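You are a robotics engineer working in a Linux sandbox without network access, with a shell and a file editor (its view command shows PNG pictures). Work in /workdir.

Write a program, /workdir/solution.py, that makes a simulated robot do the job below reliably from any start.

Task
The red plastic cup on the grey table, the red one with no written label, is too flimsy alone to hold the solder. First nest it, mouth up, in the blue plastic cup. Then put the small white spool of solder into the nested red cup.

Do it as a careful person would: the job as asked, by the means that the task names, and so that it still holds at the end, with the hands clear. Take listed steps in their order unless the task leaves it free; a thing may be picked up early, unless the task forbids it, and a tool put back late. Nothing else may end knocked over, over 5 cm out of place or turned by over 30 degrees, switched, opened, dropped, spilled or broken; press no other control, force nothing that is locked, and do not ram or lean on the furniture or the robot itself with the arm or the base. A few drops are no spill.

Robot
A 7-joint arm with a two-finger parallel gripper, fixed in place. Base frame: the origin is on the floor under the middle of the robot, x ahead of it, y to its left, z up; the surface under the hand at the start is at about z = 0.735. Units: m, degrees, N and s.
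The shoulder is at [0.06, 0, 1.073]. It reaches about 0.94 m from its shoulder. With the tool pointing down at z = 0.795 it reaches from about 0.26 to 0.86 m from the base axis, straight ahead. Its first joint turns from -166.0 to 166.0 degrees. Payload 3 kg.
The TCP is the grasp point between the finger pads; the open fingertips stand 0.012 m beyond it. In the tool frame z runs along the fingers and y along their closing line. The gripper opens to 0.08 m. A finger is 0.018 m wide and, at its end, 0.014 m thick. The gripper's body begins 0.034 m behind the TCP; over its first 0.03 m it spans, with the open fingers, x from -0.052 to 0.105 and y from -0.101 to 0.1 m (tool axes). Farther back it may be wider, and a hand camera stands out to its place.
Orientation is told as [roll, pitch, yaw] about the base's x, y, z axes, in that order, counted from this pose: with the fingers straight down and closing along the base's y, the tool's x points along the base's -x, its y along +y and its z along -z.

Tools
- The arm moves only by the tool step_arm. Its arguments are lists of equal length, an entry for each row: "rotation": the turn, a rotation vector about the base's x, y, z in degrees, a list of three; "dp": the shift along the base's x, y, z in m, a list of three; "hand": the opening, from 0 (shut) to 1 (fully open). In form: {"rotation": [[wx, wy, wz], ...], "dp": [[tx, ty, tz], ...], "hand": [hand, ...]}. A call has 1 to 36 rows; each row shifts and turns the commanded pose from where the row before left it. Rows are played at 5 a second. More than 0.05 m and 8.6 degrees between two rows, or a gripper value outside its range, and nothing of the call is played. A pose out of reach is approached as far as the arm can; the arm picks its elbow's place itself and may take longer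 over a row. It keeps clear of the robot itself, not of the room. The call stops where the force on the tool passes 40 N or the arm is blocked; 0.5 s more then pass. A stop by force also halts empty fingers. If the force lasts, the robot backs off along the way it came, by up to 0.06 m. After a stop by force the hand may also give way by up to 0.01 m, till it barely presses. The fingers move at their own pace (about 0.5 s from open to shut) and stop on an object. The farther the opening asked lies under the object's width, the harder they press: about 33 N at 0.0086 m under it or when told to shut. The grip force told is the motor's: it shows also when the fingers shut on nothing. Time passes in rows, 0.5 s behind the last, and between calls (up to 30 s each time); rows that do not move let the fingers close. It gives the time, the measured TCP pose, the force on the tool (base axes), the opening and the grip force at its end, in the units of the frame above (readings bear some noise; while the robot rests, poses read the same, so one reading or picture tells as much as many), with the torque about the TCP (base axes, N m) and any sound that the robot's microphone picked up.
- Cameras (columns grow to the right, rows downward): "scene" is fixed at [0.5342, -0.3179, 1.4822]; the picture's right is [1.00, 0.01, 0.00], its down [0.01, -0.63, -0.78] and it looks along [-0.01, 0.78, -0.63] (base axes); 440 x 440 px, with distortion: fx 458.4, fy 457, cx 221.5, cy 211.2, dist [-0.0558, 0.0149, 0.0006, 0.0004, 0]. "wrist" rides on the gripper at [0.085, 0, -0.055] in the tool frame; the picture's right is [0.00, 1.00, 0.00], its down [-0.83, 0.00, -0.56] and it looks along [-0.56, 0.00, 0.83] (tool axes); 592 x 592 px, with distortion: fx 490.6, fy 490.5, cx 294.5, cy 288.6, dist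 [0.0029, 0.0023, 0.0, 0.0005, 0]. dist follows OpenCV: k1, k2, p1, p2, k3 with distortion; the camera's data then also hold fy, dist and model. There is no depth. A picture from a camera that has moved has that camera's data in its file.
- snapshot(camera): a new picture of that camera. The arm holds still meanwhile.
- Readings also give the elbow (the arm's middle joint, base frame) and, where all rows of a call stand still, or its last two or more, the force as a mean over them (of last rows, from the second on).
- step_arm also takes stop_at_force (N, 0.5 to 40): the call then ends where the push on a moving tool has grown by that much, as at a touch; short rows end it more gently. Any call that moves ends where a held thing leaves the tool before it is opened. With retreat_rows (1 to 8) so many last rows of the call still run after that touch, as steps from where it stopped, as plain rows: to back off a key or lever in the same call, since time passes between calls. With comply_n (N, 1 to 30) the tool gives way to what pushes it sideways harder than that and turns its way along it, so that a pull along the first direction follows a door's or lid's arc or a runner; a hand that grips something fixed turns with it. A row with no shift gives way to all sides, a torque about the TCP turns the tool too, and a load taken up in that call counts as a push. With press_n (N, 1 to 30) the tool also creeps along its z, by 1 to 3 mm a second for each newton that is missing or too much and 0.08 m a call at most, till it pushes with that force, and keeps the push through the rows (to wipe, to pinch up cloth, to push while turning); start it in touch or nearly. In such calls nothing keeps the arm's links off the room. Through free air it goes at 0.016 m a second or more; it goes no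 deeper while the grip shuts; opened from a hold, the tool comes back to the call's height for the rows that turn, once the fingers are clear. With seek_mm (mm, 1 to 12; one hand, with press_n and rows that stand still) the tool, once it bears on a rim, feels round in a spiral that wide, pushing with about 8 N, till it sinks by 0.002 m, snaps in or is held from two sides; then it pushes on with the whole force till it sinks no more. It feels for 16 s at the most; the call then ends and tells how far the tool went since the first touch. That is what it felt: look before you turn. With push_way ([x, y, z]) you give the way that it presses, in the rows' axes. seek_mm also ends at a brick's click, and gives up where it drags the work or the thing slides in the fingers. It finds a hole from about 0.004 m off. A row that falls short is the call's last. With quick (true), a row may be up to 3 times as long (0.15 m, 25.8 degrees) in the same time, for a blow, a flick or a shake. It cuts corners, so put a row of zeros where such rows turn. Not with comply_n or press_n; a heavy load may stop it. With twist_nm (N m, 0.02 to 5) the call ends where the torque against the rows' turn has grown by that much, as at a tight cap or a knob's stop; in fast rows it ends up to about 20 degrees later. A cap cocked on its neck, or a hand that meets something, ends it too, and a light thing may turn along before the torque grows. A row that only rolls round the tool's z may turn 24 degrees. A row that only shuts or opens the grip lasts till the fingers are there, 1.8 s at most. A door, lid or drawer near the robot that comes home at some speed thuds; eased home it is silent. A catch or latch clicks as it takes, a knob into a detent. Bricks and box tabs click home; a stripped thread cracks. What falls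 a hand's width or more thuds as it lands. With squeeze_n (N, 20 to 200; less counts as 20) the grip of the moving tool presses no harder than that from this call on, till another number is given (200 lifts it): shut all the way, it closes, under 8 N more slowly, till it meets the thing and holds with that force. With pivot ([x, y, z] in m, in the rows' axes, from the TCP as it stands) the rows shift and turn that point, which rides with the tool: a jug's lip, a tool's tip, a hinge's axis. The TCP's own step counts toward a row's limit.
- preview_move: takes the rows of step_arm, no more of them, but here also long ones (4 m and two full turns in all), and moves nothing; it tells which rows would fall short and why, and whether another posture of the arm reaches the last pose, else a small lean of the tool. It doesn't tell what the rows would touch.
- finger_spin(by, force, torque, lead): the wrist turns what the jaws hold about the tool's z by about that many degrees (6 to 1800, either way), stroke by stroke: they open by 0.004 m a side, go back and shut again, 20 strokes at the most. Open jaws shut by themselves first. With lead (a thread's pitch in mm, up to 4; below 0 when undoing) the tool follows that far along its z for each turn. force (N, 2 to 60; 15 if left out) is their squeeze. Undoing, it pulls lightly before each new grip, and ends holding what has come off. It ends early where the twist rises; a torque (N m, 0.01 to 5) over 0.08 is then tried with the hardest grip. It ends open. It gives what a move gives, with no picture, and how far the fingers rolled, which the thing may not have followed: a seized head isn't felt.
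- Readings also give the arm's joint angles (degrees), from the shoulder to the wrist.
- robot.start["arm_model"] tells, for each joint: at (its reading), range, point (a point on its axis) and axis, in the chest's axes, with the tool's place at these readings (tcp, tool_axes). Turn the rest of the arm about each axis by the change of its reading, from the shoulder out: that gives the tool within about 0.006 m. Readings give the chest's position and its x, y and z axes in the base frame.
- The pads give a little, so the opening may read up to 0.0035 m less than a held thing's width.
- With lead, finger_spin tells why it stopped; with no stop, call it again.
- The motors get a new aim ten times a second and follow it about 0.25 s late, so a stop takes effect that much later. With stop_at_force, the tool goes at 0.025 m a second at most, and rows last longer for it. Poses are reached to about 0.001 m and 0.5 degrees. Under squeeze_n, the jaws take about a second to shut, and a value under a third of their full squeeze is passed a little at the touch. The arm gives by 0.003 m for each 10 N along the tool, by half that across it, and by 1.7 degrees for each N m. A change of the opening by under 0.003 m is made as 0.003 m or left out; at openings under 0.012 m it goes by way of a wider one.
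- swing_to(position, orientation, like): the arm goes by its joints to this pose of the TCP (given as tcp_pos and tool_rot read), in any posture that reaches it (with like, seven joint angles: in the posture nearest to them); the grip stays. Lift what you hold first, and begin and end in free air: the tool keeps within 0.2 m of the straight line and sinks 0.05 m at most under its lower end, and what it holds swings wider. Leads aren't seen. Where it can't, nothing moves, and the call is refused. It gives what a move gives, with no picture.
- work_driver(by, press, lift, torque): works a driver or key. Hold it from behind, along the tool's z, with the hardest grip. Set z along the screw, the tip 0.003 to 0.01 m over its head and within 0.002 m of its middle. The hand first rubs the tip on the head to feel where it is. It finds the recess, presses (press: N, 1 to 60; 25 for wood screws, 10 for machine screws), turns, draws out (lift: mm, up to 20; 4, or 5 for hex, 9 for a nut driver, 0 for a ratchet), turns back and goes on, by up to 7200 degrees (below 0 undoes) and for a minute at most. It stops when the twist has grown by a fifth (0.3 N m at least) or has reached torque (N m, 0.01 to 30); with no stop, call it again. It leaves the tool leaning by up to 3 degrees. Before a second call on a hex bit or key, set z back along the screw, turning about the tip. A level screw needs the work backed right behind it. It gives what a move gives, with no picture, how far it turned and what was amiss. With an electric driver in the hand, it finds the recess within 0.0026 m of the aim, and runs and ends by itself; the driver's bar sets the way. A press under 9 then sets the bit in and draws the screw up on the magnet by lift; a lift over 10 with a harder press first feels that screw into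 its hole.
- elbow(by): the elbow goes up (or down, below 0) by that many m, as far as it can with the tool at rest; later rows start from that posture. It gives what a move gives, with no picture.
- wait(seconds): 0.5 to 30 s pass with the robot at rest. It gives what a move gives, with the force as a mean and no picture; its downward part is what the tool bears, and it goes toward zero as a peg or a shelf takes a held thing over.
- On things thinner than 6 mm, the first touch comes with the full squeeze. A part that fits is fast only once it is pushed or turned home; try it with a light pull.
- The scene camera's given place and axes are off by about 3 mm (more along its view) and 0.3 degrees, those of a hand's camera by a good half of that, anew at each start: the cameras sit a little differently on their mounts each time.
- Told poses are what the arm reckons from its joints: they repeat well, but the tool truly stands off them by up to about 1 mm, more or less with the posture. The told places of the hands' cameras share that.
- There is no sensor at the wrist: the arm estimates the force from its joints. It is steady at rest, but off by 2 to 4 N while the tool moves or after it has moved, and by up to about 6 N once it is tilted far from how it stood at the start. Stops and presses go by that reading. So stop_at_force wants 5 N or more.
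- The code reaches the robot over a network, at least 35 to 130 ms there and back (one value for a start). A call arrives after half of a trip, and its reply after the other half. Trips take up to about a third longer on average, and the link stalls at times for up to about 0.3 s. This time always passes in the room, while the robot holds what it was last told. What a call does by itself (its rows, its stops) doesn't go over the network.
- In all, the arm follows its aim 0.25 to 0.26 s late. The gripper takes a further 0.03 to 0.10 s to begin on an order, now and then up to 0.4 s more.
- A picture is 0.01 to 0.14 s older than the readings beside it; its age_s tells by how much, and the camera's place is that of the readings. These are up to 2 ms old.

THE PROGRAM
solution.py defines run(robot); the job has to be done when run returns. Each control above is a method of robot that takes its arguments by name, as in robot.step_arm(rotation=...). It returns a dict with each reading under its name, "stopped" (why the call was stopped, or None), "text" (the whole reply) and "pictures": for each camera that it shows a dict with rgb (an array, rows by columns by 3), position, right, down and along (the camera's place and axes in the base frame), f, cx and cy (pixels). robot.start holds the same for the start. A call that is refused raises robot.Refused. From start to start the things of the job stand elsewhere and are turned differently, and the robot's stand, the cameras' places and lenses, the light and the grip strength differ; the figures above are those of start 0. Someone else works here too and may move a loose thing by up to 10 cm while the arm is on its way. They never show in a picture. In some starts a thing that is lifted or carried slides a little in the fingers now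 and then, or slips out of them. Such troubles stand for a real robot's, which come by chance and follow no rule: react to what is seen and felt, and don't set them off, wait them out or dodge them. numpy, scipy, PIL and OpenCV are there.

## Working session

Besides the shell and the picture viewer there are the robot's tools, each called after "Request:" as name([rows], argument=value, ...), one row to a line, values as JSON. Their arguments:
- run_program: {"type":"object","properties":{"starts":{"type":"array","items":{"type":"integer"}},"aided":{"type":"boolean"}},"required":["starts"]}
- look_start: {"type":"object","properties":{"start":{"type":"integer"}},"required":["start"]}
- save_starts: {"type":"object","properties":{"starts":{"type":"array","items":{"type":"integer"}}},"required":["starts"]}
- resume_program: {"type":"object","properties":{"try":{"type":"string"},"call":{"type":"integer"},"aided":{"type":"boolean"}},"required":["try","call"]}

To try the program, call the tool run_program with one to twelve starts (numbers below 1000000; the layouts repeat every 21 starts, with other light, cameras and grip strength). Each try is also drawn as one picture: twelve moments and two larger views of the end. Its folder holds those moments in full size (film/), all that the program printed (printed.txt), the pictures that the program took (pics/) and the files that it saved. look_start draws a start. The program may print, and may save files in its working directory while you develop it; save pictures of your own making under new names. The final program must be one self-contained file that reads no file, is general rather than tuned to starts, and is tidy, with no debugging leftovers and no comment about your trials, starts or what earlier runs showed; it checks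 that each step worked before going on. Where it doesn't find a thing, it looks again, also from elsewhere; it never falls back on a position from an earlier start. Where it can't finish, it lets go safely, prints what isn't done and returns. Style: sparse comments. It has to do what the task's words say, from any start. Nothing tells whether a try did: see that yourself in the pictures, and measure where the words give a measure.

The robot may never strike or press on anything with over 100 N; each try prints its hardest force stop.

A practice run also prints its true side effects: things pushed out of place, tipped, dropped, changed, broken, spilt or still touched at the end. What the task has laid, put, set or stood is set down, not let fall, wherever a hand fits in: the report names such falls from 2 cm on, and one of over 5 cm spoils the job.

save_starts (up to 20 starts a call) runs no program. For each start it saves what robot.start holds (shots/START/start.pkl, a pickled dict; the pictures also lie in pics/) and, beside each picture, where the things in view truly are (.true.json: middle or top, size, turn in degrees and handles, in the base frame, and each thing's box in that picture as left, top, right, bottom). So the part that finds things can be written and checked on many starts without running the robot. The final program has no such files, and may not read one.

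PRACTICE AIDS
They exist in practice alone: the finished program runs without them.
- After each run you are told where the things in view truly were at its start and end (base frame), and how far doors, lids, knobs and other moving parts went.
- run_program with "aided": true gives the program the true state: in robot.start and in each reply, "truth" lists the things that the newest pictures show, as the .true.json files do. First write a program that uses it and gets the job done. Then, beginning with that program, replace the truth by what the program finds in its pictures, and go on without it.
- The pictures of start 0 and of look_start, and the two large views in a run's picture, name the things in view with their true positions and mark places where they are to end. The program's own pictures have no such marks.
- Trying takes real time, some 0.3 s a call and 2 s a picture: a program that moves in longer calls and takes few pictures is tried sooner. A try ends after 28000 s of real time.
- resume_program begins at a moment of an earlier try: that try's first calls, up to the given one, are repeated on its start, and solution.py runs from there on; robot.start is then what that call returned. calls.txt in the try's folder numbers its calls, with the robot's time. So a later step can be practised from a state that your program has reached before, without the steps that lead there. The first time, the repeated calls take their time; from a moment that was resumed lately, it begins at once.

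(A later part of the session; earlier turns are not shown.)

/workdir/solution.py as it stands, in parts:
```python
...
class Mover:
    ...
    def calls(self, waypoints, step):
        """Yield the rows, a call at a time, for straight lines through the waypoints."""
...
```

Request:
run_program(starts=[315,316,317,318,319,320,321,322,323,324,325,326])

```text
start 315: the program ran to its end; ended at 74 s after 53 calls; force stops 0; side effects: none; picture: runs/027_start315/film.png
truly, at the start (base frame, m): taped plastic cup middle [0.723, 0.219, 0.795], turned -45.0 degrees; blue plastic cup middle [0.487, 0.552, 0.795], turned 138.0 degrees; solder spool middle [0.607, 0.148, 0.75], turned -15.0 degrees; emergency stop button middle [0.804, 0.079, 1.09], slid to 0.0 (shut 0.0, open 0.008); enable button middle [0.764, 0.021, 0.853], slid to -0.0 (shut 0.0, open 0.004); cabinet mains switch middle [0.768, 0.023, 0.762], turned to 10.0 degrees (shut -10.0, open 10.0)
truly, at the end (base frame, m): taped plastic cup middle [0.475, 0.563, 0.822], turned -52.0 degrees; blue plastic cup middle [0.477, 0.561, 0.795], turned 133.0 degrees; solder spool middle [0.478, 0.561, 0.804], turned 78.0 degrees; motor connector middle [0.452, 0.715, 0.745], turned -45.0 degrees; carton lid middle [0.69, 0.617, 0.77], turned to -0.0 degrees (shut 0.0, open 150.0); motor cable middle [0.739, 0.506, 0.813]; motor cable middle [0.729, 0.499, 0.798]; motor cable middle [0.722, 0.492, 0.791]; motor cable middle [0.716, 0.484, 0.785]; small carton middle [0.7, 0.626, 0.753], turned -45.0 degrees; screwdriver middle [0.595, 0.733, 0.747], turned -115.0 degrees; limit switch middle [0.779, 0.536, 0.743], turned -70.0 degrees; inlet connector middle [0.734, 0.312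, 0.747], turned -15.0 degrees
truly, parts that move: emergency stop button slides from 0 (shut) to 8 (open) mm: 0 at the start, 0 to 0 on the way, 0 at the end; enable button slides from 0 (shut) to 4 (open) mm: -0 at the start, -0 to -0 on the way, -0 at the end; cabinet mains switch turns from -10 (shut) to 10 (open) degrees: 10 at the start, 10 to 10 on the way, 10 at the end; carton lid turns from 0 (shut) to 150 (open) degrees: -0 at the start, -0 to -0 on the way, -0 at the end
Done: the red cup is nested in the blue cup and holds the spool.

start 316: the program ran to its end; ended at 67 s after 51 calls; force stops 0; side effects: none; picture: runs/027_start316/film.png
truly, at the start (base frame, m): taped plastic cup middle [0.306, 0.666, 0.795], turned 0.0 degrees; blue plastic cup middle [0.054, 0.579, 0.795], turned -115.0 degrees; solder spool middle [0.181, 0.586, 0.75], turned 49.0 degrees; emergency stop button middle [0.462, 0.625, 1.09], slid to 0.0 (shut 0.0, open 0.008); enable button middle [0.476, 0.555, 0.853], slid to -0.0 (shut 0.0, open 0.004); inlet connector middle [0.248, 0.739, 0.747], turned 30.0 degrees
truly, at the end (base frame, m): taped plastic cup middle [0.048, 0.584, 0.824], turned 0.0 degrees; blue plastic cup middle [0.051, 0.584, 0.795], turned -113.0 degrees; solder spool middle [0.051, 0.584, 0.806], turned -16.0 degrees; motor cable middle [0.114, 0.849, 0.785]; motor cable middle [0.113, 0.859, 0.791]; inlet connector middle [0.248, 0.739, 0.747], turned 30.0 degrees; motor cable middle [0.112, 0.869, 0.798]; motor cable middle [0.115, 0.88, 0.813]; parts bag middle [0.274, 0.823, 0.751]; carton lid middle [0.002, 0.924, 0.77], turned to -0.0 degrees (shut 0.0, open 150.0); emergency stop button middle [0.462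, 0.625, 1.09], slid to 0.0 (shut 0.0, open 0.008); limit switch middle [0.122, 0.93, 0.743], turned -25.0 degrees; small carton middle [0.002, 0.938, 0.753], turned 0.0 degrees
truly, parts that move: emergency stop button slides from 0 (shut) to 8 (open) mm: 0 at the start, 0 to 0 on the way, 0 at the end; enable button slides from 0 (shut) to 4 (open) mm: -0 at the start, -0 to -0 on the way, -0 at the end; cabinet mains switch turns from -10 (shut) to 10 (open) degrees: 10 at the start, 10 to 10 on the way, 10 at the end; carton lid turns from 0 (shut) to 150 (open) degrees: -0 at the start, -0 to -0 on the way, -0 at the end
Done: the red cup is nested in the blue cup and holds the spool.

start 317: the program ran to its end; ended at 65 s after 53 calls; force stops 0; side effects: none; picture: runs/027_start317/film.png
truly, at the start (base frame, m): taped plastic cup middle [0.356, 0.616, 0.795], turned 0.0 degrees; blue plastic cup middle [0.116, 0.49, 0.795], turned -21.0 degrees; solder spool middle [0.373, 0.42, 0.75], turned 159.0 degrees; emergency stop button middle [0.512, 0.575, 1.09], slid to 0.0 (shut 0.0, open 0.008); enable button middle [0.526, 0.505, 0.853], slid to -0.0 (shut 0.0, open 0.004); drive cabinet middle [0.537, 0.707, 0.905], turned 17.0 degrees; inlet connector middle [0.298, 0.689, 0.747], turned 30.0 degrees; cabinet mains switch middle [0.527, 0.509, 0.762], turned to 10.0 degrees (shut -10.0, open 10.0)
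truly, at the end (base frame, m): taped plastic cup middle [0.12, 0.485, 0.824], turned 63.0 degrees; blue plastic cup middle [0.121, 0.487, 0.795], turned -22.0 degrees; solder spool middle [0.121, 0.486, 0.795], turned 164.0 degrees; inlet connector middle [0.298, 0.689, 0.747], turned 30.0 degrees; motor cable middle [0.164, 0.799, 0.785]; motor cable middle [0.163, 0.809, 0.791]; motor cable middle [0.162, 0.819, 0.798]; motor cable middle [0.165, 0.83, 0.813]; emergency stop button middle [0.512, 0.575, 1.09], slid to 0.0 (shut 0.0, open 0.008); parts bag middle [0.324, 0.773, 0.751]
truly, parts that move: emergency stop button slides from 0 (shut) to 8 (open) mm: 0 at the start, 0 to 0 on the way, 0 at the end; enable button slides from 0 (shut) to 4 (open) mm: -0 at the start, -0 to -0 on the way, -0 at the end; cabinet mains switch turns from -10 (shut) to 10 (open) degrees: 10 at the start, 10 to 10 on the way, 10 at the end; carton lid turns from 0 (shut) to 150 (open) degrees: -0 at the start, -0 to -0 on the way, -0 at the end
Done: the red cup is nested in the blue cup and holds the spool.

start 318: the program ran to its end; ended at 78 s after 63 calls; force stops 0; side effects: none; picture: runs/027_start318/film.png
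truly, at the start (base frame, m): taped plastic cup middle [0.306, 0.666, 0.795], turned 0.0 degrees; blue plastic cup middle [0.014, 0.658, 0.795], turned 27.0 degrees; solder spool middle [0.183, 0.543, 0.75], turned -124.0 degrees
truly, at the end (base frame, m): taped plastic cup middle [-0.003, 0.657, 0.821], turned -10.0 degrees; blue plastic cup middle [0.0, 0.656, 0.795], turned 16.0 degrees; solder spool middle [0.0, 0.656, 0.804], turned -109.0 degrees; motor cable middle [0.114, 0.849, 0.785]; motor cable middle [0.113, 0.859, 0.791]; motor cable middle [0.115, 0.88, 0.813]; motor cable middle [0.112, 0.869, 0.798]; carton lid middle [0.002, 0.924, 0.77], turned to -0.0 degrees (shut 0.0, open 150.0); inlet connector middle [0.248, 0.739, 0.747], turned 30.0 degrees; small carton middle [0.002, 0.938, 0.753], turned 0.0 degrees; limit switch middle [0.122, 0.93, 0.743], turned -25.0 degrees; motor connector middle [-0.236, 0.825, 0.745], turned 0.0 degrees; parts bag middle [0.274, 0.823, 0.751]; screwdriver middle [-0.148, 0.939, 0.747], turned -70.0 degrees; limit switch cable middle [0.282, 0.978, 0.836]
truly, parts that move: emergency stop button slides from 0 (shut) to 8 (open) mm: 0 at the start, 0 to 0 on the way, 0 at the end; enable button slides from 0 (shut) to 4 (open) mm: -0 at the start, -0 to -0 on the way, -0 at the end; cabinet mains switch turns from -10 (shut) to 10 (open) degrees: 10 at the start, 10 to 10 on the way, 10 at the end; carton lid turns from 0 (shut) to 150 (open) degrees: -0 at the start, -0 to -0 on the way, -0 at the end
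Done: the red cup is nested in the blue cup and holds the spool.

start 319: the program ran to its end; ended at 72 s after 57 calls; force stops 0; side effects: none; picture: runs/027_start319/film.png
truly, at the start (base frame, m): taped plastic cup middle [0.306, 0.616, 0.795], turned 0.0 degrees; blue plastic cup middle [0.218, 0.461, 0.795], turned -9.0 degrees; solder spool middle [0.428, 0.43, 0.75], turned -86.0 degrees; emergency stop button middle [0.462, 0.575, 1.09], slid to 0.0 (shut 0.0, open 0.008); enable button middle [0.476, 0.505, 0.853], slid to -0.0 (shut 0.0, open 0.004); inlet connector middle [0.248, 0.689, 0.747], turned 30.0 degrees; drive cabinet middle [0.487, 0.707, 0.905], turned 17.0 degrees
truly, at the end (base frame, m): taped plastic cup middle [0.211, 0.466, 0.821], turned -7.0 degrees; blue plastic cup middle [0.213, 0.466, 0.795], turned -11.0 degrees; solder spool middle [0.213, 0.466, 0.803], turned -137.0 degrees; emergency stop button middle [0.462, 0.575, 1.09], slid to 0.0 (shut 0.0, open 0.008); inlet connector middle [0.248, 0.689, 0.747], turned 30.0 degrees; drive cabinet middle [0.487, 0.707, 0.905], turned 17.0 degrees; parts bag middle [0.274, 0.773, 0.751]; motor cable middle [0.114, 0.799, 0.785]; motor cable middle [0.113, 0.809, 0.791]; motor cable middle [0.112, 0.819, 0.798]; motor cable middle [0.115, 0.83, 0.813]
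truly, parts that move: emergency stop button slides from 0 (shut) to 8 (open) mm: 0 at the start, 0 to 0 on the way, 0 at the end; enable button slides from 0 (shut) to 4 (open) mm: -0 at the start, -0 to -0 on the way, -0 at the end; cabinet mains switch turns from -10 (shut) to 10 (open) degrees: 10 at the start, 10 to 10 on the way, 10 at the end
Done: the red cup is nested in the blue cup and holds the spool.

start 320: the program ran to its end; ended at 69 s after 60 calls; force stops 0; side effects: none; picture: runs/027_start320/film.png
truly, at the start (base frame, m): taped plastic cup middle [0.306, 0.666, 0.795], turned 0.0 degrees; blue plastic cup middle [0.162, 0.473, 0.795], turned 94.0 degrees; solder spool middle [0.343, 0.476, 0.75], turned -76.0 degrees; emergency stop button middle [0.462, 0.625, 1.09], slid to 0.0 (shut 0.0, open 0.008)
truly, at the end (base frame, m): taped plastic cup middle [0.15, 0.458, 0.822], turned -6.0 degrees; blue plastic cup middle [0.153, 0.458, 0.795], turned 93.0 degrees; solder spool middle [0.153, 0.458, 0.804], turned -64.0 degrees; emergency stop button middle [0.462, 0.625, 1.09], slid to 0.0 (shut 0.0, open 0.008); inlet connector middle [0.248, 0.739, 0.747], turned 30.0 degrees; cabinet mains switch middle [0.477, 0.559, 0.762], turned to 10.0 degrees (shut -10.0, open 10.0); motor cable middle [0.114, 0.849, 0.785]; motor cable middle [0.113, 0.859, 0.791]; drive cabinet middle [0.487, 0.757, 0.905], turned 17.0 degrees
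truly, parts that move: emergency stop button slides from 0 (shut) to 8 (open) mm: 0 at the start, 0 to 0 on the way, 0 at the end; enable button slides from 0 (shut) to 4 (open) mm: -0 at the start, -0 to -0 on the way, -0 at the end; cabinet mains switch turns from -10 (shut) to 10 (open) degrees: 10 at the start, 10 to 10 on the way, 10 at the end
Done: the red cup is nested in the blue cup and holds the spool.

start 321: the program ran to its end; ended at 73 s after 53 calls; force stops 0; side effects: none; picture: runs/027_start321/film.png
truly, at the start (base frame, m): taped plastic cup middle [0.687, 0.255, 0.795], turned -45.0 degrees; blue plastic cup middle [0.351, 0.4, 0.795], turned -146.0 degrees; solder spool middle [0.637, 0.024, 0.75], turned 11.0 degrees; emergency stop button middle [0.768, 0.115, 1.09], slid to 0.0 (shut 0.0, open 0.008)
truly, at the end (base frame, m): taped plastic cup middle [0.345, 0.409, 0.822], turned -44.0 degrees; blue plastic cup middle [0.347, 0.407, 0.795], turned -144.0 degrees; solder spool middle [0.347, 0.407, 0.804], turned 43.0 degrees; motor cable middle [0.681, 0.52, 0.785]; motor cable middle [0.687, 0.528, 0.791]; motor cable middle [0.693, 0.535, 0.798]; motor cable middle [0.704, 0.541, 0.813]; inlet connector middle [0.698, 0.348, 0.747], turned -15.0 degrees; motor connector middle [0.416, 0.75, 0.745], turned -45.0 degrees
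truly, parts that move: emergency stop button slides from 0 (shut) to 8 (open) mm: 0 at the start, 0 to 0 on the way, 0 at the end; enable button slides from 0 (shut) to 4 (open) mm: -0 at the start, -0 to -0 on the way, -0 at the end; cabinet mains switch turns from -10 (shut) to 10 (open) degrees: 10 at the start, 10 to 10 on the way, 10 at the end; carton lid turns from 0 (shut) to 150 (open) degrees: -0 at the start, -0 to -0 on the way, -0 at the end
Done: the red cup is nested in the blue cup and holds the spool.

start 322: the program ran to its end; ended at 76 s after 54 calls; force stops 0; side effects: none; picture: runs/027_start322/film.png
truly, at the start (base frame, m): taped plastic cup middle [0.356, 0.666, 0.795], turned 0.0 degrees; blue plastic cup middle [0.095, 0.697, 0.795], turned 1.0 degrees; solder spool middle [0.575, 0.485, 0.75], turned -176.0 degrees; emergency stop button middle [0.512, 0.625, 1.09], slid to 0.0 (shut 0.0, open 0.008)
truly, at the end (base frame, m): taped plastic cup middle [0.091, 0.698, 0.824], turned 39.0 degrees; blue plastic cup middle [0.093, 0.699, 0.795], turned 4.0 degrees; solder spool middle [0.093, 0.7, 0.797], turned -176.0 degrees; motor cable middle [0.165, 0.88, 0.813]; motor cable middle [0.164, 0.849, 0.785]; motor cable middle [0.163, 0.859, 0.791]; motor cable middle [0.162, 0.869, 0.798]; carton lid middle [0.052, 0.924, 0.77], turned to -0.0 degrees (shut 0.0, open 150.0); inlet connector middle [0.298, 0.739, 0.747], turned 30.0 degrees; small carton middle [0.052, 0.938, 0.753], turned 0.0 degrees; limit switch middle [0.172, 0.93, 0.743], turned -25.0 degrees; parts bag middle [0.324, 0.823, 0.751]; motor connector middle [-0.186, 0.825, 0.745], turned 0.0 degrees; limit switch cable middle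 [0.332, 0.978, 0.836]; screwdriver middle [-0.098, 0.939, 0.747], turned -70.0 degrees; emergency stop button middle [0.512, 0.625, 1.09], slid to 0.0 (shut 0.0, open 0.008)
truly, parts that move: emergency stop button slides from 0 (shut) to 8 (open) mm: 0 at the start, 0 to 0 on the way, 0 at the end; enable button slides from 0 (shut) to 4 (open) mm: -0 at the start, -0 to -0 on the way, -0 at the end; cabinet mains switch turns from -10 (shut) to 10 (open) degrees: 10 at the start, 10 to 10 on the way, 10 at the end; carton lid turns from 0 (shut) to 150 (open) degrees: -0 at the start, -0 to -0 on the way, -0 at the end
Done: the red cup is nested in the blue cup and holds the spool.

start 323: the program ran to its end; ended at 77 s after 60 calls; force stops 0; side effects: none; picture: runs/027_start323/film.png
truly, at the start (base frame, m): taped plastic cup middle [0.652, 0.29, 0.795], turned -45.0 degrees; blue plastic cup middle [0.421, 0.4, 0.795], turned 97.0 degrees; solder spool middle [0.674, 0.012, 0.75], turned 97.0 degrees; emergency stop button middle [0.733, 0.15, 1.09], slid to 0.0 (shut 0.0, open 0.008); inlet connector middle [0.663, 0.383, 0.747], turned -15.0 degrees; motor cable middle [0.646, 0.555, 0.785]; motor cable middle [0.652, 0.563, 0.791]; motor cable middle [0.669, 0.576, 0.813]; motor cable middle [0.658, 0.57, 0.798]
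truly, at the end (base frame, m): taped plastic cup middle [0.418, 0.41, 0.821], turned -62.0 degrees; blue plastic cup middle [0.419, 0.407, 0.795], turned 94.0 degrees; solder spool middle [0.419, 0.407, 0.804], turned 107.0 degrees; motor cable middle [0.646, 0.555, 0.785]; motor cable middle [0.652, 0.563, 0.791]; inlet connector middle [0.663, 0.383, 0.747], turned -15.0 degrees; motor cable middle [0.658, 0.57, 0.798]; motor cable middle [0.669, 0.576, 0.813]; parts bag middle [0.741, 0.423, 0.751]; emergency stop button middle [0.733, 0.15, 1.09], slid to 0.0 (shut 0.0, open 0.008); carton lid middle [0.62, 0.687, 0.77], turned to -0.0 degrees (shut 0.0, open 150.0); limit switch middle [0.709, 0.607, 0.743], turned -70.0 degrees; small carton middle [0.629, 0.697, 0.753], turned -45.0 degrees
truly, parts that move: emergency stop button slides from 0 (shut) to 8 (open) mm: 0 at the start, 0 to 0 on the way, 0 at the end; enable button slides from 0 (shut) to 4 (open) mm: -0 at the start, -0 to -0 on the way, -0 at the end; cabinet mains switch turns from -10 (shut) to 10 (open) degrees: 10 at the start, 10 to 10 on the way, 10 at the end; carton lid turns from 0 (shut) to 150 (open) degrees: -0 at the start, -0 to -0 on the way, -0 at the end
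Done: the red cup is nested in the blue cup and holds the spool.

start 324: the program ran to its end; ended at 80 s after 65 calls; force stops 0; side effects: none; picture: runs/027_start324/film.png
truly, at the start (base frame, m): taped plastic cup middle [0.593, 0.356, 0.795], turned 93.0 degrees; blue plastic cup middle [0.335, 0.441, 0.795], turned -134.0 degrees; solder spool middle [0.5, 0.101, 0.75], turned 58.0 degrees
truly, at the end (base frame, m): taped plastic cup middle [0.335, 0.438, 0.821], turned 92.0 degrees; blue plastic cup middle [0.335, 0.44, 0.795], turned -136.0 degrees; solder spool middle [0.334, 0.439, 0.793], turned 113.0 degrees; motor connector middle [0.416, 0.68, 0.745], turned -45.0 degrees; motor cable middle [0.681, 0.449, 0.785]; motor cable middle [0.687, 0.457, 0.791]; motor cable middle [0.694, 0.464, 0.798]; motor cable middle [0.704, 0.471, 0.813]; carton lid middle [0.655, 0.582, 0.77], turned to -0.0 degrees (shut 0.0, open 150.0); small carton middle [0.664, 0.591, 0.753], turned -45.0 degrees
truly, parts that move: carton lid turns from 0 (shut) to 150 (open) degrees: -0 at the start, -0 to -0 on the way, -0 at the end; emergency stop button slides from 0 (shut) to 8 (open) mm: 0 at the start, 0 to 0 on the way, 0 at the end; enable button slides from 0 (shut) to 4 (open) mm: -0 at the start, -0 to -0 on the way, -0 at the end; cabinet mains switch turns from -10 (shut) to 10 (open) degrees: 10 at the start, 10 to 10 on the way, 10 at the end
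Done: the red cup is nested in the blue cup and holds the spool.

start 325: the program ran to its end; ended at 74 s after 56 calls; force stops 0; side effects: none; picture: runs/027_start325/film.png
truly, at the start (base frame, m): taped plastic cup middle [0.687, 0.254, 0.795], turned -45.0 degrees; blue plastic cup middle [0.443, 0.541, 0.795], turned 89.0 degrees; solder spool middle [0.548, 0.17, 0.75], turned 54.0 degrees; emergency stop button middle [0.768, 0.115, 1.09], slid to 0.0 (shut 0.0, open 0.008); enable button middle [0.729, 0.056, 0.853], slid to -0.0 (shut 0.0, open 0.004); inlet connector middle [0.698, 0.347, 0.747], turned -15.0 degrees
truly, at the end (base frame, m): taped plastic cup middle [0.44, 0.545, 0.821], turned -30.0 degrees; blue plastic cup middle [0.442, 0.544, 0.795], turned 94.0 degrees; solder spool middle [0.443, 0.543, 0.794], turned 123.0 degrees; motor cable middle [0.704, 0.541, 0.813]; motor cable middle [0.687, 0.528, 0.791]; motor cable middle [0.681, 0.52, 0.785]; motor cable middle [0.694, 0.535, 0.798]; motor connector middle [0.417, 0.75, 0.745], turned -45.0 degrees; carton lid middle [0.655, 0.652, 0.77], turned to -0.0 degrees (shut 0.0, open 150.0); small carton middle [0.665, 0.662, 0.753], turned -45.0 degrees; screwdriver middle [0.56, 0.768, 0.747], turned -115.0 degrees; limit switch middle [0.744, 0.571, 0.743], turned -70.0 degrees; inlet connector middle [0.698, 0.347, 0.747], turned -15.0 degrees; parts bag middle [0.776, 0.388, 0.751]
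truly, parts that move: emergency stop button slides from 0 (shut) to 8 (open) mm: 0 at the start, 0 to 0 on the way, 0 at the end; enable button slides from 0 (shut) to 4 (open) mm: -0 at the start, -0 to -0 on the way, -0 at the end; cabinet mains switch turns from -10 (shut) to 10 (open) degrees: 10 at the start, 10 to 10 on the way, 10 at the end; carton lid turns from 0 (shut) to 150 (open) degrees: -0 at the start, -0 to -0 on the way, -0 at the end
Done: the red cup is nested in the blue cup and holds the spool.

start 326: the program ran to its end; ended at 69 s after 53 calls; force stops 0; side effects: none; picture: runs/027_start326/film.png
truly, at the start (base frame, m): taped plastic cup middle [0.356, 0.616, 0.795], turned 0.0 degrees; blue plastic cup middle [0.007, 0.408, 0.795], turned -21.0 degrees; solder spool middle [0.277, 0.485, 0.75], turned 2.0 degrees; emergency stop button middle [0.512, 0.575, 1.09], slid to 0.0 (shut 0.0, open 0.008); enable button middle [0.526, 0.505, 0.853], slid to -0.0 (shut 0.0, open 0.004)
truly, at the end (base frame, m): taped plastic cup middle [0.004, 0.407, 0.821], turned 3.0 degrees; blue plastic cup middle [0.007, 0.407, 0.795], turned -21.0 degrees; solder spool middle [0.008, 0.406, 0.793], turned 28.0 degrees
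truly, parts that move: emergency stop button slides from 0 (shut) to 8 (open) mm: 0 at the start, 0 to 0 on the way, 0 at the end; enable button slides from 0 (shut) to 4 (open) mm: -0 at the start, -0 to -0 on the way, -0 at the end; cabinet mains switch turns from -10 (shut) to 10 (open) degrees: 10 at the start, 10 to 10 on the way, 10 at the end; carton lid turns from 0 (shut) to 150 (open) degrees: -0 at the start, -0 to -0 on the way, -0 at the end
Done: the red cup is nested in the blue cup and holds the spool.
```

Request:
run_program(starts=[327,328,329,330,331,332,333,334,335,40001,512345,987654])

```text
start 327: the program ran to its end; ended at 71 s after 55 calls; force stops 0; side effects: none; picture: runs/028_start327/film.png
truly, at the start (base frame, m): taped plastic cup middle [0.306, 0.666, 0.795], turned 0.0 degrees; blue plastic cup middle [0.171, 0.522, 0.795], turned -92.0 degrees; solder spool middle [0.439, 0.462, 0.75], turned 137.0 degrees
truly, at the end (base frame, m): taped plastic cup middle [0.168, 0.524, 0.825], turned -3.0 degrees; blue plastic cup middle [0.171, 0.524, 0.795], turned -92.0 degrees; solder spool middle [0.169, 0.525, 0.796], turned 164.0 degrees; emergency stop button middle [0.462, 0.625, 1.09], slid to 0.0 (shut 0.0, open 0.008); inlet connector middle [0.248, 0.739, 0.747], turned 30.0 degrees; motor cable middle [0.114, 0.849, 0.785]; motor cable middle [0.113, 0.859, 0.791]; parts bag middle [0.274, 0.823, 0.751]; drive cabinet middle [0.487, 0.757, 0.905], turned 17.0 degrees; motor cable middle [0.112, 0.869, 0.798]; motor cable middle [0.115, 0.88, 0.813]
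truly, parts that move: emergency stop button slides from 0 (shut) to 8 (open) mm: 0 at the start, 0 to 0 on the way, 0 at the end; enable button slides from 0 (shut) to 4 (open) mm: -0 at the start, -0 to -0 on the way, -0 at the end; cabinet mains switch turns from -10 (shut) to 10 (open) degrees: 10 at the start, 10 to 10 on the way, 10 at the end
Done: the red cup is nested in the blue cup and holds the spool.

start 328: the program ran to its end; ended at 76 s after 63 calls; force stops 0; side effects: none; picture: runs/028_start328/film.png
truly, at the start (base frame, m): taped plastic cup middle [0.306, 0.716, 0.795], turned 0.0 degrees; blue plastic cup middle [0.047, 0.639, 0.795], turned -121.0 degrees; solder spool middle [0.41, 0.484, 0.75], turned 88.0 degrees
truly, at the end (base frame, m): taped plastic cup middle [0.05, 0.633, 0.82], turned 61.0 degrees; blue plastic cup middle [0.052, 0.635, 0.795], turned -119.0 degrees; solder spool middle [0.052, 0.636, 0.791], turned 106.0 degrees; motor cable middle [0.114, 0.899, 0.785]; motor cable middle [0.113, 0.909, 0.791]; motor cable middle [0.112, 0.919, 0.798]; motor cable middle [0.115, 0.93, 0.813]; inlet connector middle [0.248, 0.789, 0.747], turned 30.0 degrees; parts bag middle [0.274, 0.873, 0.751]; carton lid middle [0.002, 0.974, 0.77], turned to -0.0 degrees (shut 0.0, open 150.0); emergency stop button middle [0.462, 0.675, 1.09], slid to 0.0 (shut 0.0, open 0.008); limit switch middle [0.122, 0.98, 0.743], turned -25.0 degrees; small carton middle [0.002, 0.988, 0.753], turned 0.0 degrees
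truly, parts that move: emergency stop button slides from 0 (shut) to 8 (open) mm: 0 at the start, 0 to 0 on the way, 0 at the end; enable button slides from 0 (shut) to 4 (open) mm: -0 at the start, -0 to -0 on the way, -0 at the end; cabinet mains switch turns from -10 (shut) to 10 (open) degrees: 10 at the start, 10 to 10 on the way, 10 at the end; carton lid turns from 0 (shut) to 150 (open) degrees: -0 at the start, -0 to -0 on the way, -0 at the end
Done: the red cup is nested in the blue cup and holds the spool.

start 329: the program ran to its end; ended at 73 s after 57 calls; force stops 0; side effects: none; picture: runs/028_start329/film.png
truly, at the start (base frame, m): taped plastic cup middle [0.687, 0.255, 0.795], turned -45.0 degrees; blue plastic cup middle [0.269, 0.395, 0.795], turned 166.0 degrees; solder spool middle [0.483, 0.216, 0.75], turned -87.0 degrees; emergency stop button middle [0.768, 0.115, 1.09], slid to 0.0 (shut 0.0, open 0.008); enable button middle [0.729, 0.056, 0.853], slid to -0.0 (shut 0.0, open 0.004)
truly, at the end (base frame, m): taped plastic cup middle [0.274, 0.401, 0.825], turned -51.0 degrees; blue plastic cup middle [0.275, 0.399, 0.795], turned 167.0 degrees; solder spool middle [0.275, 0.4, 0.796], turned -2.0 degrees
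truly, parts that move: emergency stop button slides from 0 (shut) to 8 (open) mm: 0 at the start, 0 to 0 on the way, 0 at the end; enable button slides from 0 (shut) to 4 (open) mm: -0 at the start, -0 to -0 on the way, -0 at the end; cabinet mains switch turns from -10 (shut) to 10 (open) degrees: 10 at the start, 10 to 10 on the way, 10 at the end; carton lid turns from 0 (shut) to 150 (open) degrees: -0 at the start, -0 to -0 on the way, -0 at the end
Done: the red cup is nested in the blue cup and holds the spool.

start 330: the program ran to its end; ended at 81 s after 56 calls; force stops 0; side effects: none; picture: runs/028_start330/film.png
truly, at the start (base frame, m): taped plastic cup middle [0.597, 0.426, 0.795], turned -1.0 degrees; blue plastic cup middle [0.307, 0.485, 0.795], turned 40.0 degrees; solder spool middle [0.67, 0.008, 0.75], turned -38.0 degrees
truly, at the end (base frame, m): taped plastic cup middle [0.309, 0.479, 0.824], turned 3.0 degrees; blue plastic cup middle [0.312, 0.479, 0.795], turned 40.0 degrees; solder spool middle [0.311, 0.478, 0.797], turned -33.0 degrees; motor connector middle [0.417, 0.75, 0.745], turned -45.0 degrees; motor cable middle [0.681, 0.52, 0.785]; motor cable middle [0.687, 0.528, 0.791]; motor cable middle [0.694, 0.535, 0.798]; motor cable middle [0.704, 0.541, 0.813]; carton lid middle [0.655, 0.652, 0.77], turned to -0.0 degrees (shut 0.0, open 150.0)
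truly, parts that move: emergency stop button slides from 0 (shut) to 8 (open) mm: 0 at the start, 0 to 0 on the way, 0 at the end; carton lid turns from 0 (shut) to 150 (open) degrees: -0 at the start, -0 to -0 on the way, -0 at the end; enable button slides from 0 (shut) to 4 (open) mm: -0 at the start, -0 to -0 on the way, -0 at the end; cabinet mains switch turns from -10 (shut) to 10 (open) degrees: 10 at the start, 10 to 10 on the way, 10 at the end
Done: the red cup is nested in the blue cup and holds the spool.

start 331: the program ran to its end; ended at 77 s after 65 calls; force stops 0; side effects: none; picture: runs/028_start331/film.png
truly, at the start (base frame, m): taped plastic cup middle [0.613, 0.423, 0.795], turned 53.0 degrees; blue plastic cup middle [0.375, 0.499, 0.795], turned -69.0 degrees; solder spool middle [0.559, 0.123, 0.75], turned 150.0 degrees; emergency stop button middle [0.768, 0.115, 1.09], slid to 0.0 (shut 0.0, open 0.008); enable button middle [0.729, 0.056, 0.853], slid to -0.0 (shut 0.0, open 0.004)
truly, at the end (base frame, m): taped plastic cup middle [0.376, 0.484, 0.821], turned 85.0 degrees; blue plastic cup middle [0.376, 0.487, 0.795], turned -70.0 degrees; solder spool middle [0.377, 0.486, 0.793], turned 151.0 degrees; motor connector middle [0.417, 0.75, 0.745], turned -45.0 degrees; motor cable middle [0.681, 0.52, 0.785]; motor cable middle [0.687, 0.528, 0.791]; motor cable middle [0.694, 0.535, 0.798]; motor cable middle [0.704, 0.541, 0.813]; carton lid middle [0.655, 0.652, 0.77], turned to -0.0 degrees (shut 0.0, open 150.0); small carton middle [0.665, 0.662, 0.753], turned -45.0 degrees; screwdriver middle [0.56, 0.768, 0.747], turned -115.0 degrees
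truly, parts that move: emergency stop button slides from 0 (shut) to 8 (open) mm: 0 at the start, 0 to 0 on the way, 0 at the end; enable button slides from 0 (shut) to 4 (open) mm: -0 at the start, -0 to -0 on the way, -0 at the end; carton lid turns from 0 (shut) to 150 (open) degrees: -0 at the start, -0 to -0 on the way, -0 at the end; cabinet mains switch turns from -10 (shut) to 10 (open) degrees: 10 at the start, 10 to 10 on the way, 10 at the end
Done: the red cup is nested in the blue cup and holds the spool.

start 332: the program ran to its end; ended at 71 s after 51 calls; force stops 0; side effects: none; picture: runs/028_start332/film.png
truly, at the start (base frame, m): taped plastic cup middle [0.723, 0.219, 0.795], turned -45.0 degrees; blue plastic cup middle [0.463, 0.538, 0.795], turned 33.0 degrees; solder spool middle [0.501, 0.195, 0.75], turned -65.0 degrees; emergency stop button middle [0.804, 0.08, 1.09], slid to 0.0 (shut 0.0, open 0.008); enable button middle [0.764, 0.021, 0.853], slid to -0.0 (shut 0.0, open 0.004)
truly, at the end (base frame, m): taped plastic cup middle [0.457, 0.541, 0.821], turned -39.0 degrees; blue plastic cup middle [0.459, 0.54, 0.795], turned 35.0 degrees; solder spool middle [0.46, 0.538, 0.792], turned 7.0 degrees; motor connector middle [0.452, 0.715, 0.745], turned -45.0 degrees; carton lid middle [0.69, 0.617, 0.77], turned to -0.0 degrees (shut 0.0, open 150.0); motor cable middle [0.739, 0.506, 0.813]; motor cable middle [0.722, 0.492, 0.791]; motor cable middle [0.729, 0.5, 0.798]; motor cable middle [0.716, 0.484, 0.785]; small carton middle [0.7, 0.627, 0.753], turned -45.0 degrees; screwdriver middle [0.595, 0.733, 0.747], turned -115.0 degrees; limit switch middle [0.779, 0.536, 0.743], turned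 -70.0 degrees; inlet connector middle [0.734, 0.312, 0.747], turned -15.0 degrees
truly, parts that move: emergency stop button slides from 0 (shut) to 8 (open) mm: 0 at the start, 0 to 0 on the way, 0 at the end; enable button slides from 0 (shut) to 4 (open) mm: -0 at the start, -0 to -0 on the way, -0 at the end; cabinet mains switch turns from -10 (shut) to 10 (open) degrees: 10 at the start, 10 to 10 on the way, 10 at the end; carton lid turns from 0 (shut) to 150 (open) degrees: -0 at the start, -0 to -0 on the way, -0 at the end
Done: the red cup is nested in the blue cup and holds the spool.

start 333: the program ran to its end; ended at 74 s after 57 calls; force stops 0; side effects: none; picture: runs/028_start333/film.png
truly, at the start (base frame, m): taped plastic cup middle [0.356, 0.666, 0.795], turned 0.0 degrees; blue plastic cup middle [0.033, 0.517, 0.795], turned -108.0 degrees; solder spool middle [0.201, 0.466, 0.75], turned -176.0 degrees; emergency stop button middle [0.512, 0.625, 1.09], slid to 0.0 (shut 0.0, open 0.008)
truly, at the end (base frame, m): taped plastic cup middle [0.021, 0.536, 0.822], turned -8.0 degrees; blue plastic cup middle [0.024, 0.536, 0.795], turned -116.0 degrees; solder spool middle [0.024, 0.536, 0.804], turned -162.0 degrees; motor cable middle [0.164, 0.849, 0.785]; motor cable middle [0.163, 0.859, 0.791]; motor cable middle [0.162, 0.869, 0.798]; motor cable middle [0.165, 0.88, 0.813]; inlet connector middle [0.298, 0.739, 0.747], turned 30.0 degrees
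truly, parts that move: emergency stop button slides from 0 (shut) to 8 (open) mm: 0 at the start, 0 to 0 on the way, 0 at the end; enable button slides from 0 (shut) to 4 (open) mm: -0 at the start, -0 to -0 on the way, -0 at the end; cabinet mains switch turns from -10 (shut) to 10 (open) degrees: 10 at the start, 10 to 10 on the way, 10 at the end; carton lid turns from 0 (shut) to 150 (open) degrees: -0 at the start, -0 to -0 on the way, -0 at the end
Done: the red cup is nested in the blue cup and holds the spool.

start 334: the program ran to its end; ended at 66 s after 51 calls; force stops 0; side effects: none; picture: runs/028_start334/film.png
truly, at the start (base frame, m): taped plastic cup middle [0.356, 0.616, 0.795], turned 0.0 degrees; blue plastic cup middle [0.143, 0.508, 0.795], turned -17.0 degrees; solder spool middle [0.397, 0.4, 0.75], turned -142.0 degrees; emergency stop button middle [0.512, 0.575, 1.09], slid to 0.0 (shut 0.0, open 0.008); enable button middle [0.526, 0.505, 0.853], slid to -0.0 (shut 0.0, open 0.004); drive cabinet middle [0.537, 0.707, 0.905], turned 17.0 degrees
truly, at the end (base frame, m): taped plastic cup middle [0.144, 0.502, 0.821], turned 59.0 degrees; blue plastic cup middle [0.146, 0.504, 0.795], turned -15.0 degrees; solder spool middle [0.146, 0.502, 0.793], turned -113.0 degrees; inlet connector middle [0.298, 0.689, 0.747], turned 30.0 degrees; motor cable middle [0.164, 0.799, 0.785]; motor cable middle [0.163, 0.809, 0.791]; motor cable middle [0.162, 0.819, 0.798]; motor cable middle [0.165, 0.83, 0.813]; emergency stop button middle [0.512, 0.575, 1.09], slid to 0.0 (shut 0.0, open 0.008); parts bag middle [0.324, 0.773, 0.751]; carton lid middle [0.052, 0.874, 0.77], turned to -0.0 degrees (shut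 0.0, open 150.0); drive cabinet middle [0.537, 0.707, 0.905], turned 17.0 degrees
truly, parts that move: emergency stop button slides from 0 (shut) to 8 (open) mm: 0 at the start, 0 to 0 on the way, 0 at the end; enable button slides from 0 (shut) to 4 (open) mm: -0 at the start, -0 to -0 on the way, -0 at the end; cabinet mains switch turns from -10 (shut) to 10 (open) degrees: 10 at the start, 10 to 10 on the way, 10 at the end; carton lid turns from 0 (shut) to 150 (open) degrees: -0 at the start, -0 to -0 on the way, -0 at the end
Done: the red cup is nested in the blue cup and holds the spool.

start 335: the program ran to its end; ended at 75 s after 55 calls; force stops 0; side effects: none; picture: runs/028_start335/film.png
truly, at the start (base frame, m): taped plastic cup middle [0.652, 0.29, 0.795], turned -45.0 degrees; blue plastic cup middle [0.394, 0.455, 0.795], turned 138.0 degrees; solder spool middle [0.629, 0.052, 0.75], turned 100.0 degrees; emergency stop button middle [0.733, 0.15, 1.09], slid to 0.0 (shut 0.0, open 0.008); enable button middle [0.693, 0.091, 0.853], slid to -0.0 (shut 0.0, open 0.004); cabinet mains switch middle [0.697, 0.094, 0.762], turned to 10.0 degrees (shut -10.0, open 10.0)
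truly, at the end (base frame, m): taped plastic cup middle [0.387, 0.455, 0.822], turned -38.0 degrees; blue plastic cup middle [0.389, 0.454, 0.795], turned 136.0 degrees; solder spool middle [0.388, 0.452, 0.793], turned 110.0 degrees; motor cable middle [0.646, 0.555, 0.785]; motor cable middle [0.652, 0.563, 0.791]; motor cable middle [0.658, 0.57, 0.798]; motor cable middle [0.669, 0.576, 0.813]; inlet connector middle [0.663, 0.383, 0.747], turned -15.0 degrees; carton lid middle [0.62, 0.687, 0.77], turned to -0.0 degrees (shut 0.0, open 150.0); motor connector middle [0.381, 0.786, 0.745], turned -45.0 degrees; small carton middle [0.629, 0.697, 0.753], turned -45.0 degrees; parts bag middle [0.741, 0.423, 0.751]; limit switch middle [0.709, 0.607, 0.743], turned -70.0 degrees
truly, parts that move: emergency stop button slides from 0 (shut) to 8 (open) mm: 0 at the start, 0 to 0 on the way, 0 at the end; enable button slides from 0 (shut) to 4 (open) mm: -0 at the start, -0 to -0 on the way, -0 at the end; cabinet mains switch turns from -10 (shut) to 10 (open) degrees: 10 at the start, 10 to 10 on the way, 10 at the end; carton lid turns from 0 (shut) to 150 (open) degrees: -0 at the start, -0 to -0 on the way, -0 at the end
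Done: the red cup is nested in the blue cup and holds the spool.

start 40001: the program ran to its end; ended at 75 s after 63 calls; force stops 0; side effects: none; picture: runs/028_start40001/film.png
truly, at the start (base frame, m): taped plastic cup middle [0.723, 0.219, 0.795], turned -45.0 degrees; blue plastic cup middle [0.463, 0.538, 0.795], turned 33.0 degrees; solder spool middle [0.501, 0.195, 0.75], turned -65.0 degrees
truly, at the end (base frame, m): taped plastic cup middle [0.454, 0.547, 0.821], turned -48.0 degrees; blue plastic cup middle [0.456, 0.545, 0.795], turned 27.0 degrees; solder spool middle [0.456, 0.547, 0.793], turned 33.0 degrees; motor connector middle [0.452, 0.715, 0.745], turned -45.0 degrees; carton lid middle [0.69, 0.617, 0.77], turned to -0.0 degrees (shut 0.0, open 150.0); motor cable middle [0.739, 0.506, 0.813]; motor cable middle [0.722, 0.492, 0.791]; motor cable middle [0.729, 0.5, 0.798]; motor cable middle [0.716, 0.484, 0.785]; small carton middle [0.7, 0.627, 0.753], turned -45.0 degrees; screwdriver middle [0.595, 0.733, 0.747], turned -115.0 degrees; limit switch middle [0.779, 0.536, 0.743], turned -70.0 degrees
truly, parts that move: emergency stop button slides from 0 (shut) to 8 (open) mm: 0 at the start, 0 to 0 on the way, 0 at the end; enable button slides from 0 (shut) to 4 (open) mm: -0 at the start, -0 to -0 on the way, -0 at the end; cabinet mains switch turns from -10 (shut) to 10 (open) degrees: 10 at the start, 10 to 10 on the way, 10 at the end; carton lid turns from 0 (shut) to 150 (open) degrees: -0 at the start, -0 to -0 on the way, -0 at the end
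Done: the red cup is nested in the blue cup and holds the spool.

start 512345: the program ran to its end; ended at 73 s after 58 calls; force stops 0; side effects: none; picture: runs/028_start512345/film.png
truly, at the start (base frame, m): taped plastic cup middle [0.652, 0.29, 0.795], turned -45.0 degrees; blue plastic cup middle [0.421, 0.4, 0.795], turned 97.0 degrees; solder spool middle [0.674, 0.012, 0.75], turned 97.0 degrees
truly, at the end (base frame, m): taped plastic cup middle [0.401, 0.413, 0.824], turned -50.0 degrees; blue plastic cup middle [0.403, 0.411, 0.795], turned 94.0 degrees; solder spool middle [0.403, 0.411, 0.807], turned 89.0 degrees; motor cable middle [0.646, 0.555, 0.785]; motor cable middle [0.652, 0.563, 0.791]; motor cable middle [0.658, 0.57, 0.798]; inlet connector middle [0.663, 0.383, 0.747], turned -15.0 degrees; motor cable middle [0.669, 0.576, 0.813]; parts bag middle [0.741, 0.423, 0.751]; carton lid middle [0.62, 0.687, 0.77], turned to -0.0 degrees (shut 0.0, open 150.0); emergency stop button middle [0.733, 0.15, 1.09], slid to 0.0 (shut 0.0, open 0.008); limit switch middle [0.709, 0.607, 0.743], turned -70.0 degrees; small carton middle [0.629, 0.697, 0.753], turned -45.0 degrees
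truly, parts that move: emergency stop button slides from 0 (shut) to 8 (open) mm: 0 at the start, 0 to 0 on the way, 0 at the end; enable button slides from 0 (shut) to 4 (open) mm: -0 at the start, -0 to -0 on the way, -0 at the end; cabinet mains switch turns from -10 (shut) to 10 (open) degrees: 10 at the start, 10 to 10 on the way, 10 at the end; carton lid turns from 0 (shut) to 150 (open) degrees: -0 at the start, -0 to -0 on the way, -0 at the end
Done: the red cup is nested in the blue cup and holds the spool.

start 987654: the program ran to its end; ended at 68 s after 53 calls; force stops 0; side effects: none; picture: runs/028_start987654/film.png
truly, at the start (base frame, m): taped plastic cup middle [0.306, 0.666, 0.795], turned 0.0 degrees; blue plastic cup middle [0.014, 0.658, 0.795], turned 27.0 degrees; solder spool middle [0.183, 0.543, 0.75], turned -124.0 degrees; inlet connector middle [0.248, 0.739, 0.747], turned 30.0 degrees
truly, at the end (base frame, m): taped plastic cup middle [0.012, 0.654, 0.822], turned 0.0 degrees; blue plastic cup middle [0.015, 0.654, 0.795], turned 30.0 degrees; solder spool middle [0.013, 0.655, 0.794], turned -116.0 degrees; motor cable middle [0.114, 0.849, 0.785]; motor cable middle [0.113, 0.859, 0.791]; motor cable middle [0.115, 0.88, 0.813]; motor cable middle [0.112, 0.869, 0.798]; carton lid middle [0.002, 0.924, 0.77], turned to -0.0 degrees (shut 0.0, open 150.0); inlet connector middle [0.248, 0.739, 0.747], turned 30.0 degrees; small carton middle [0.002, 0.938, 0.753], turned 0.0 degrees; limit switch middle [0.122, 0.93, 0.743], turned -25.0 degrees; parts bag middle [0.274, 0.823, 0.751]; screwdriver middle [-0.148, 0.939, 0.747], turned -70.0 degrees
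truly, parts that move: emergency stop button slides from 0 (shut) to 8 (open) mm: 0 at the start, 0 to 0 on the way, 0 at the end; enable button slides from 0 (shut) to 4 (open) mm: -0 at the start, -0 to -0 on the way, -0 at the end; cabinet mains switch turns from -10 (shut) to 10 (open) degrees: 10 at the start, 10 to 10 on the way, 10 at the end; carton lid turns from 0 (shut) to 150 (open) degrees: -0 at the start, -0 to -0 on the way, -0 at the end
Done: the red cup is nested in the blue cup and holds the spool.
```

```bash
cd /workdir; ls runs/028_start327 runs/028_start327/film | head -30; python3 - <<'E'
import glob
from PIL import Image, ImageDraw
ds=sorted(glob.glob('runs/027_*')+glob.glob('runs/028_*'),key=lambda d:int(d.split('start')[1]))
W=260
M=Image.new('RGB',(6*W,4*W))
for i,d in enumerate(ds):
    ps=sorted(glob.glob(d+'/pics/*wrist*.png'))
    im=Image.open(ps[-1]).convert('RGB').crop((96,20,496,420)).resize((W,W))
    ImageDraw.Draw(im).text((4,4),d.split('start')[1],fill=(255,255,0))
    M.paste(im,((i%6)*W,(i//6)*W))
    c=open(d+'/calls.txt').read()
    print(d.split('start')[1],'waits',c.count('wait'),'scene pics',len(glob.glob(d+'/pics/*scene*.png')),'wrist',len(ps),end=' | ')
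M.save('pics/ends.png')
E
cat src/*.py | cmp - solution.py && echo clean-build
```

```text
runs/028_start327:
calls.txt
film
film.png
pics
printed.txt
solution.py

runs/028_start327/film:
00_0s.png
01_6s.png
02_14s.png
03_20s.png
04_26s.png
05_31s.png
06_43s.png
07_49s.png
08_54s.png
09_62s.png
10_68s.png
11_71s.png
315 waits 1 scene pics 1 wrist 18 | 316 waits 0 scene pics 1 wrist 17 | 317 waits 1 scene pics 1 wrist 18 | 318 waits 3 scene pics 1 wrist 22 | 319 waits 3 scene pics 1 wrist 20 | 320 waits 2 scene pics 1 wrist 21 | 321 waits 1 scene pics 1 wrist 18 | 322 waits 0 scene pics 1 wrist 18 | 323 waits 4 scene pics 1 wrist 21 | 324 waits 2 scene pics 1 wrist 23 | 325 waits 1 scene pics 1 wrist 19 | 326 waits 0 scene pics 1 wrist 18 | 327 waits 1 scene pics 1 wrist 19 | 328 waits 4 scene pics 1 wrist 21 | 329 waits 3 scene pics 1 wrist 20 | 330 waits 1 scene pics 1 wrist 19 | 331 waits 4 scene pics 1 wrist 23 | 332 waits 0 scene pics 1 wrist 17 | 333 waits 1 scene pics 1 wrist 20 | 334 waits 0 scene pics 1 wrist 17 | 335 waits 1 scene pics 1 wrist 19 | 40001 waits 5 scene pics 1 wrist 23 | 512345 waits 2 scene pics 1 wrist 20 | 987654 waits 1 scene pics 1 wrist 18 | clean-build
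```

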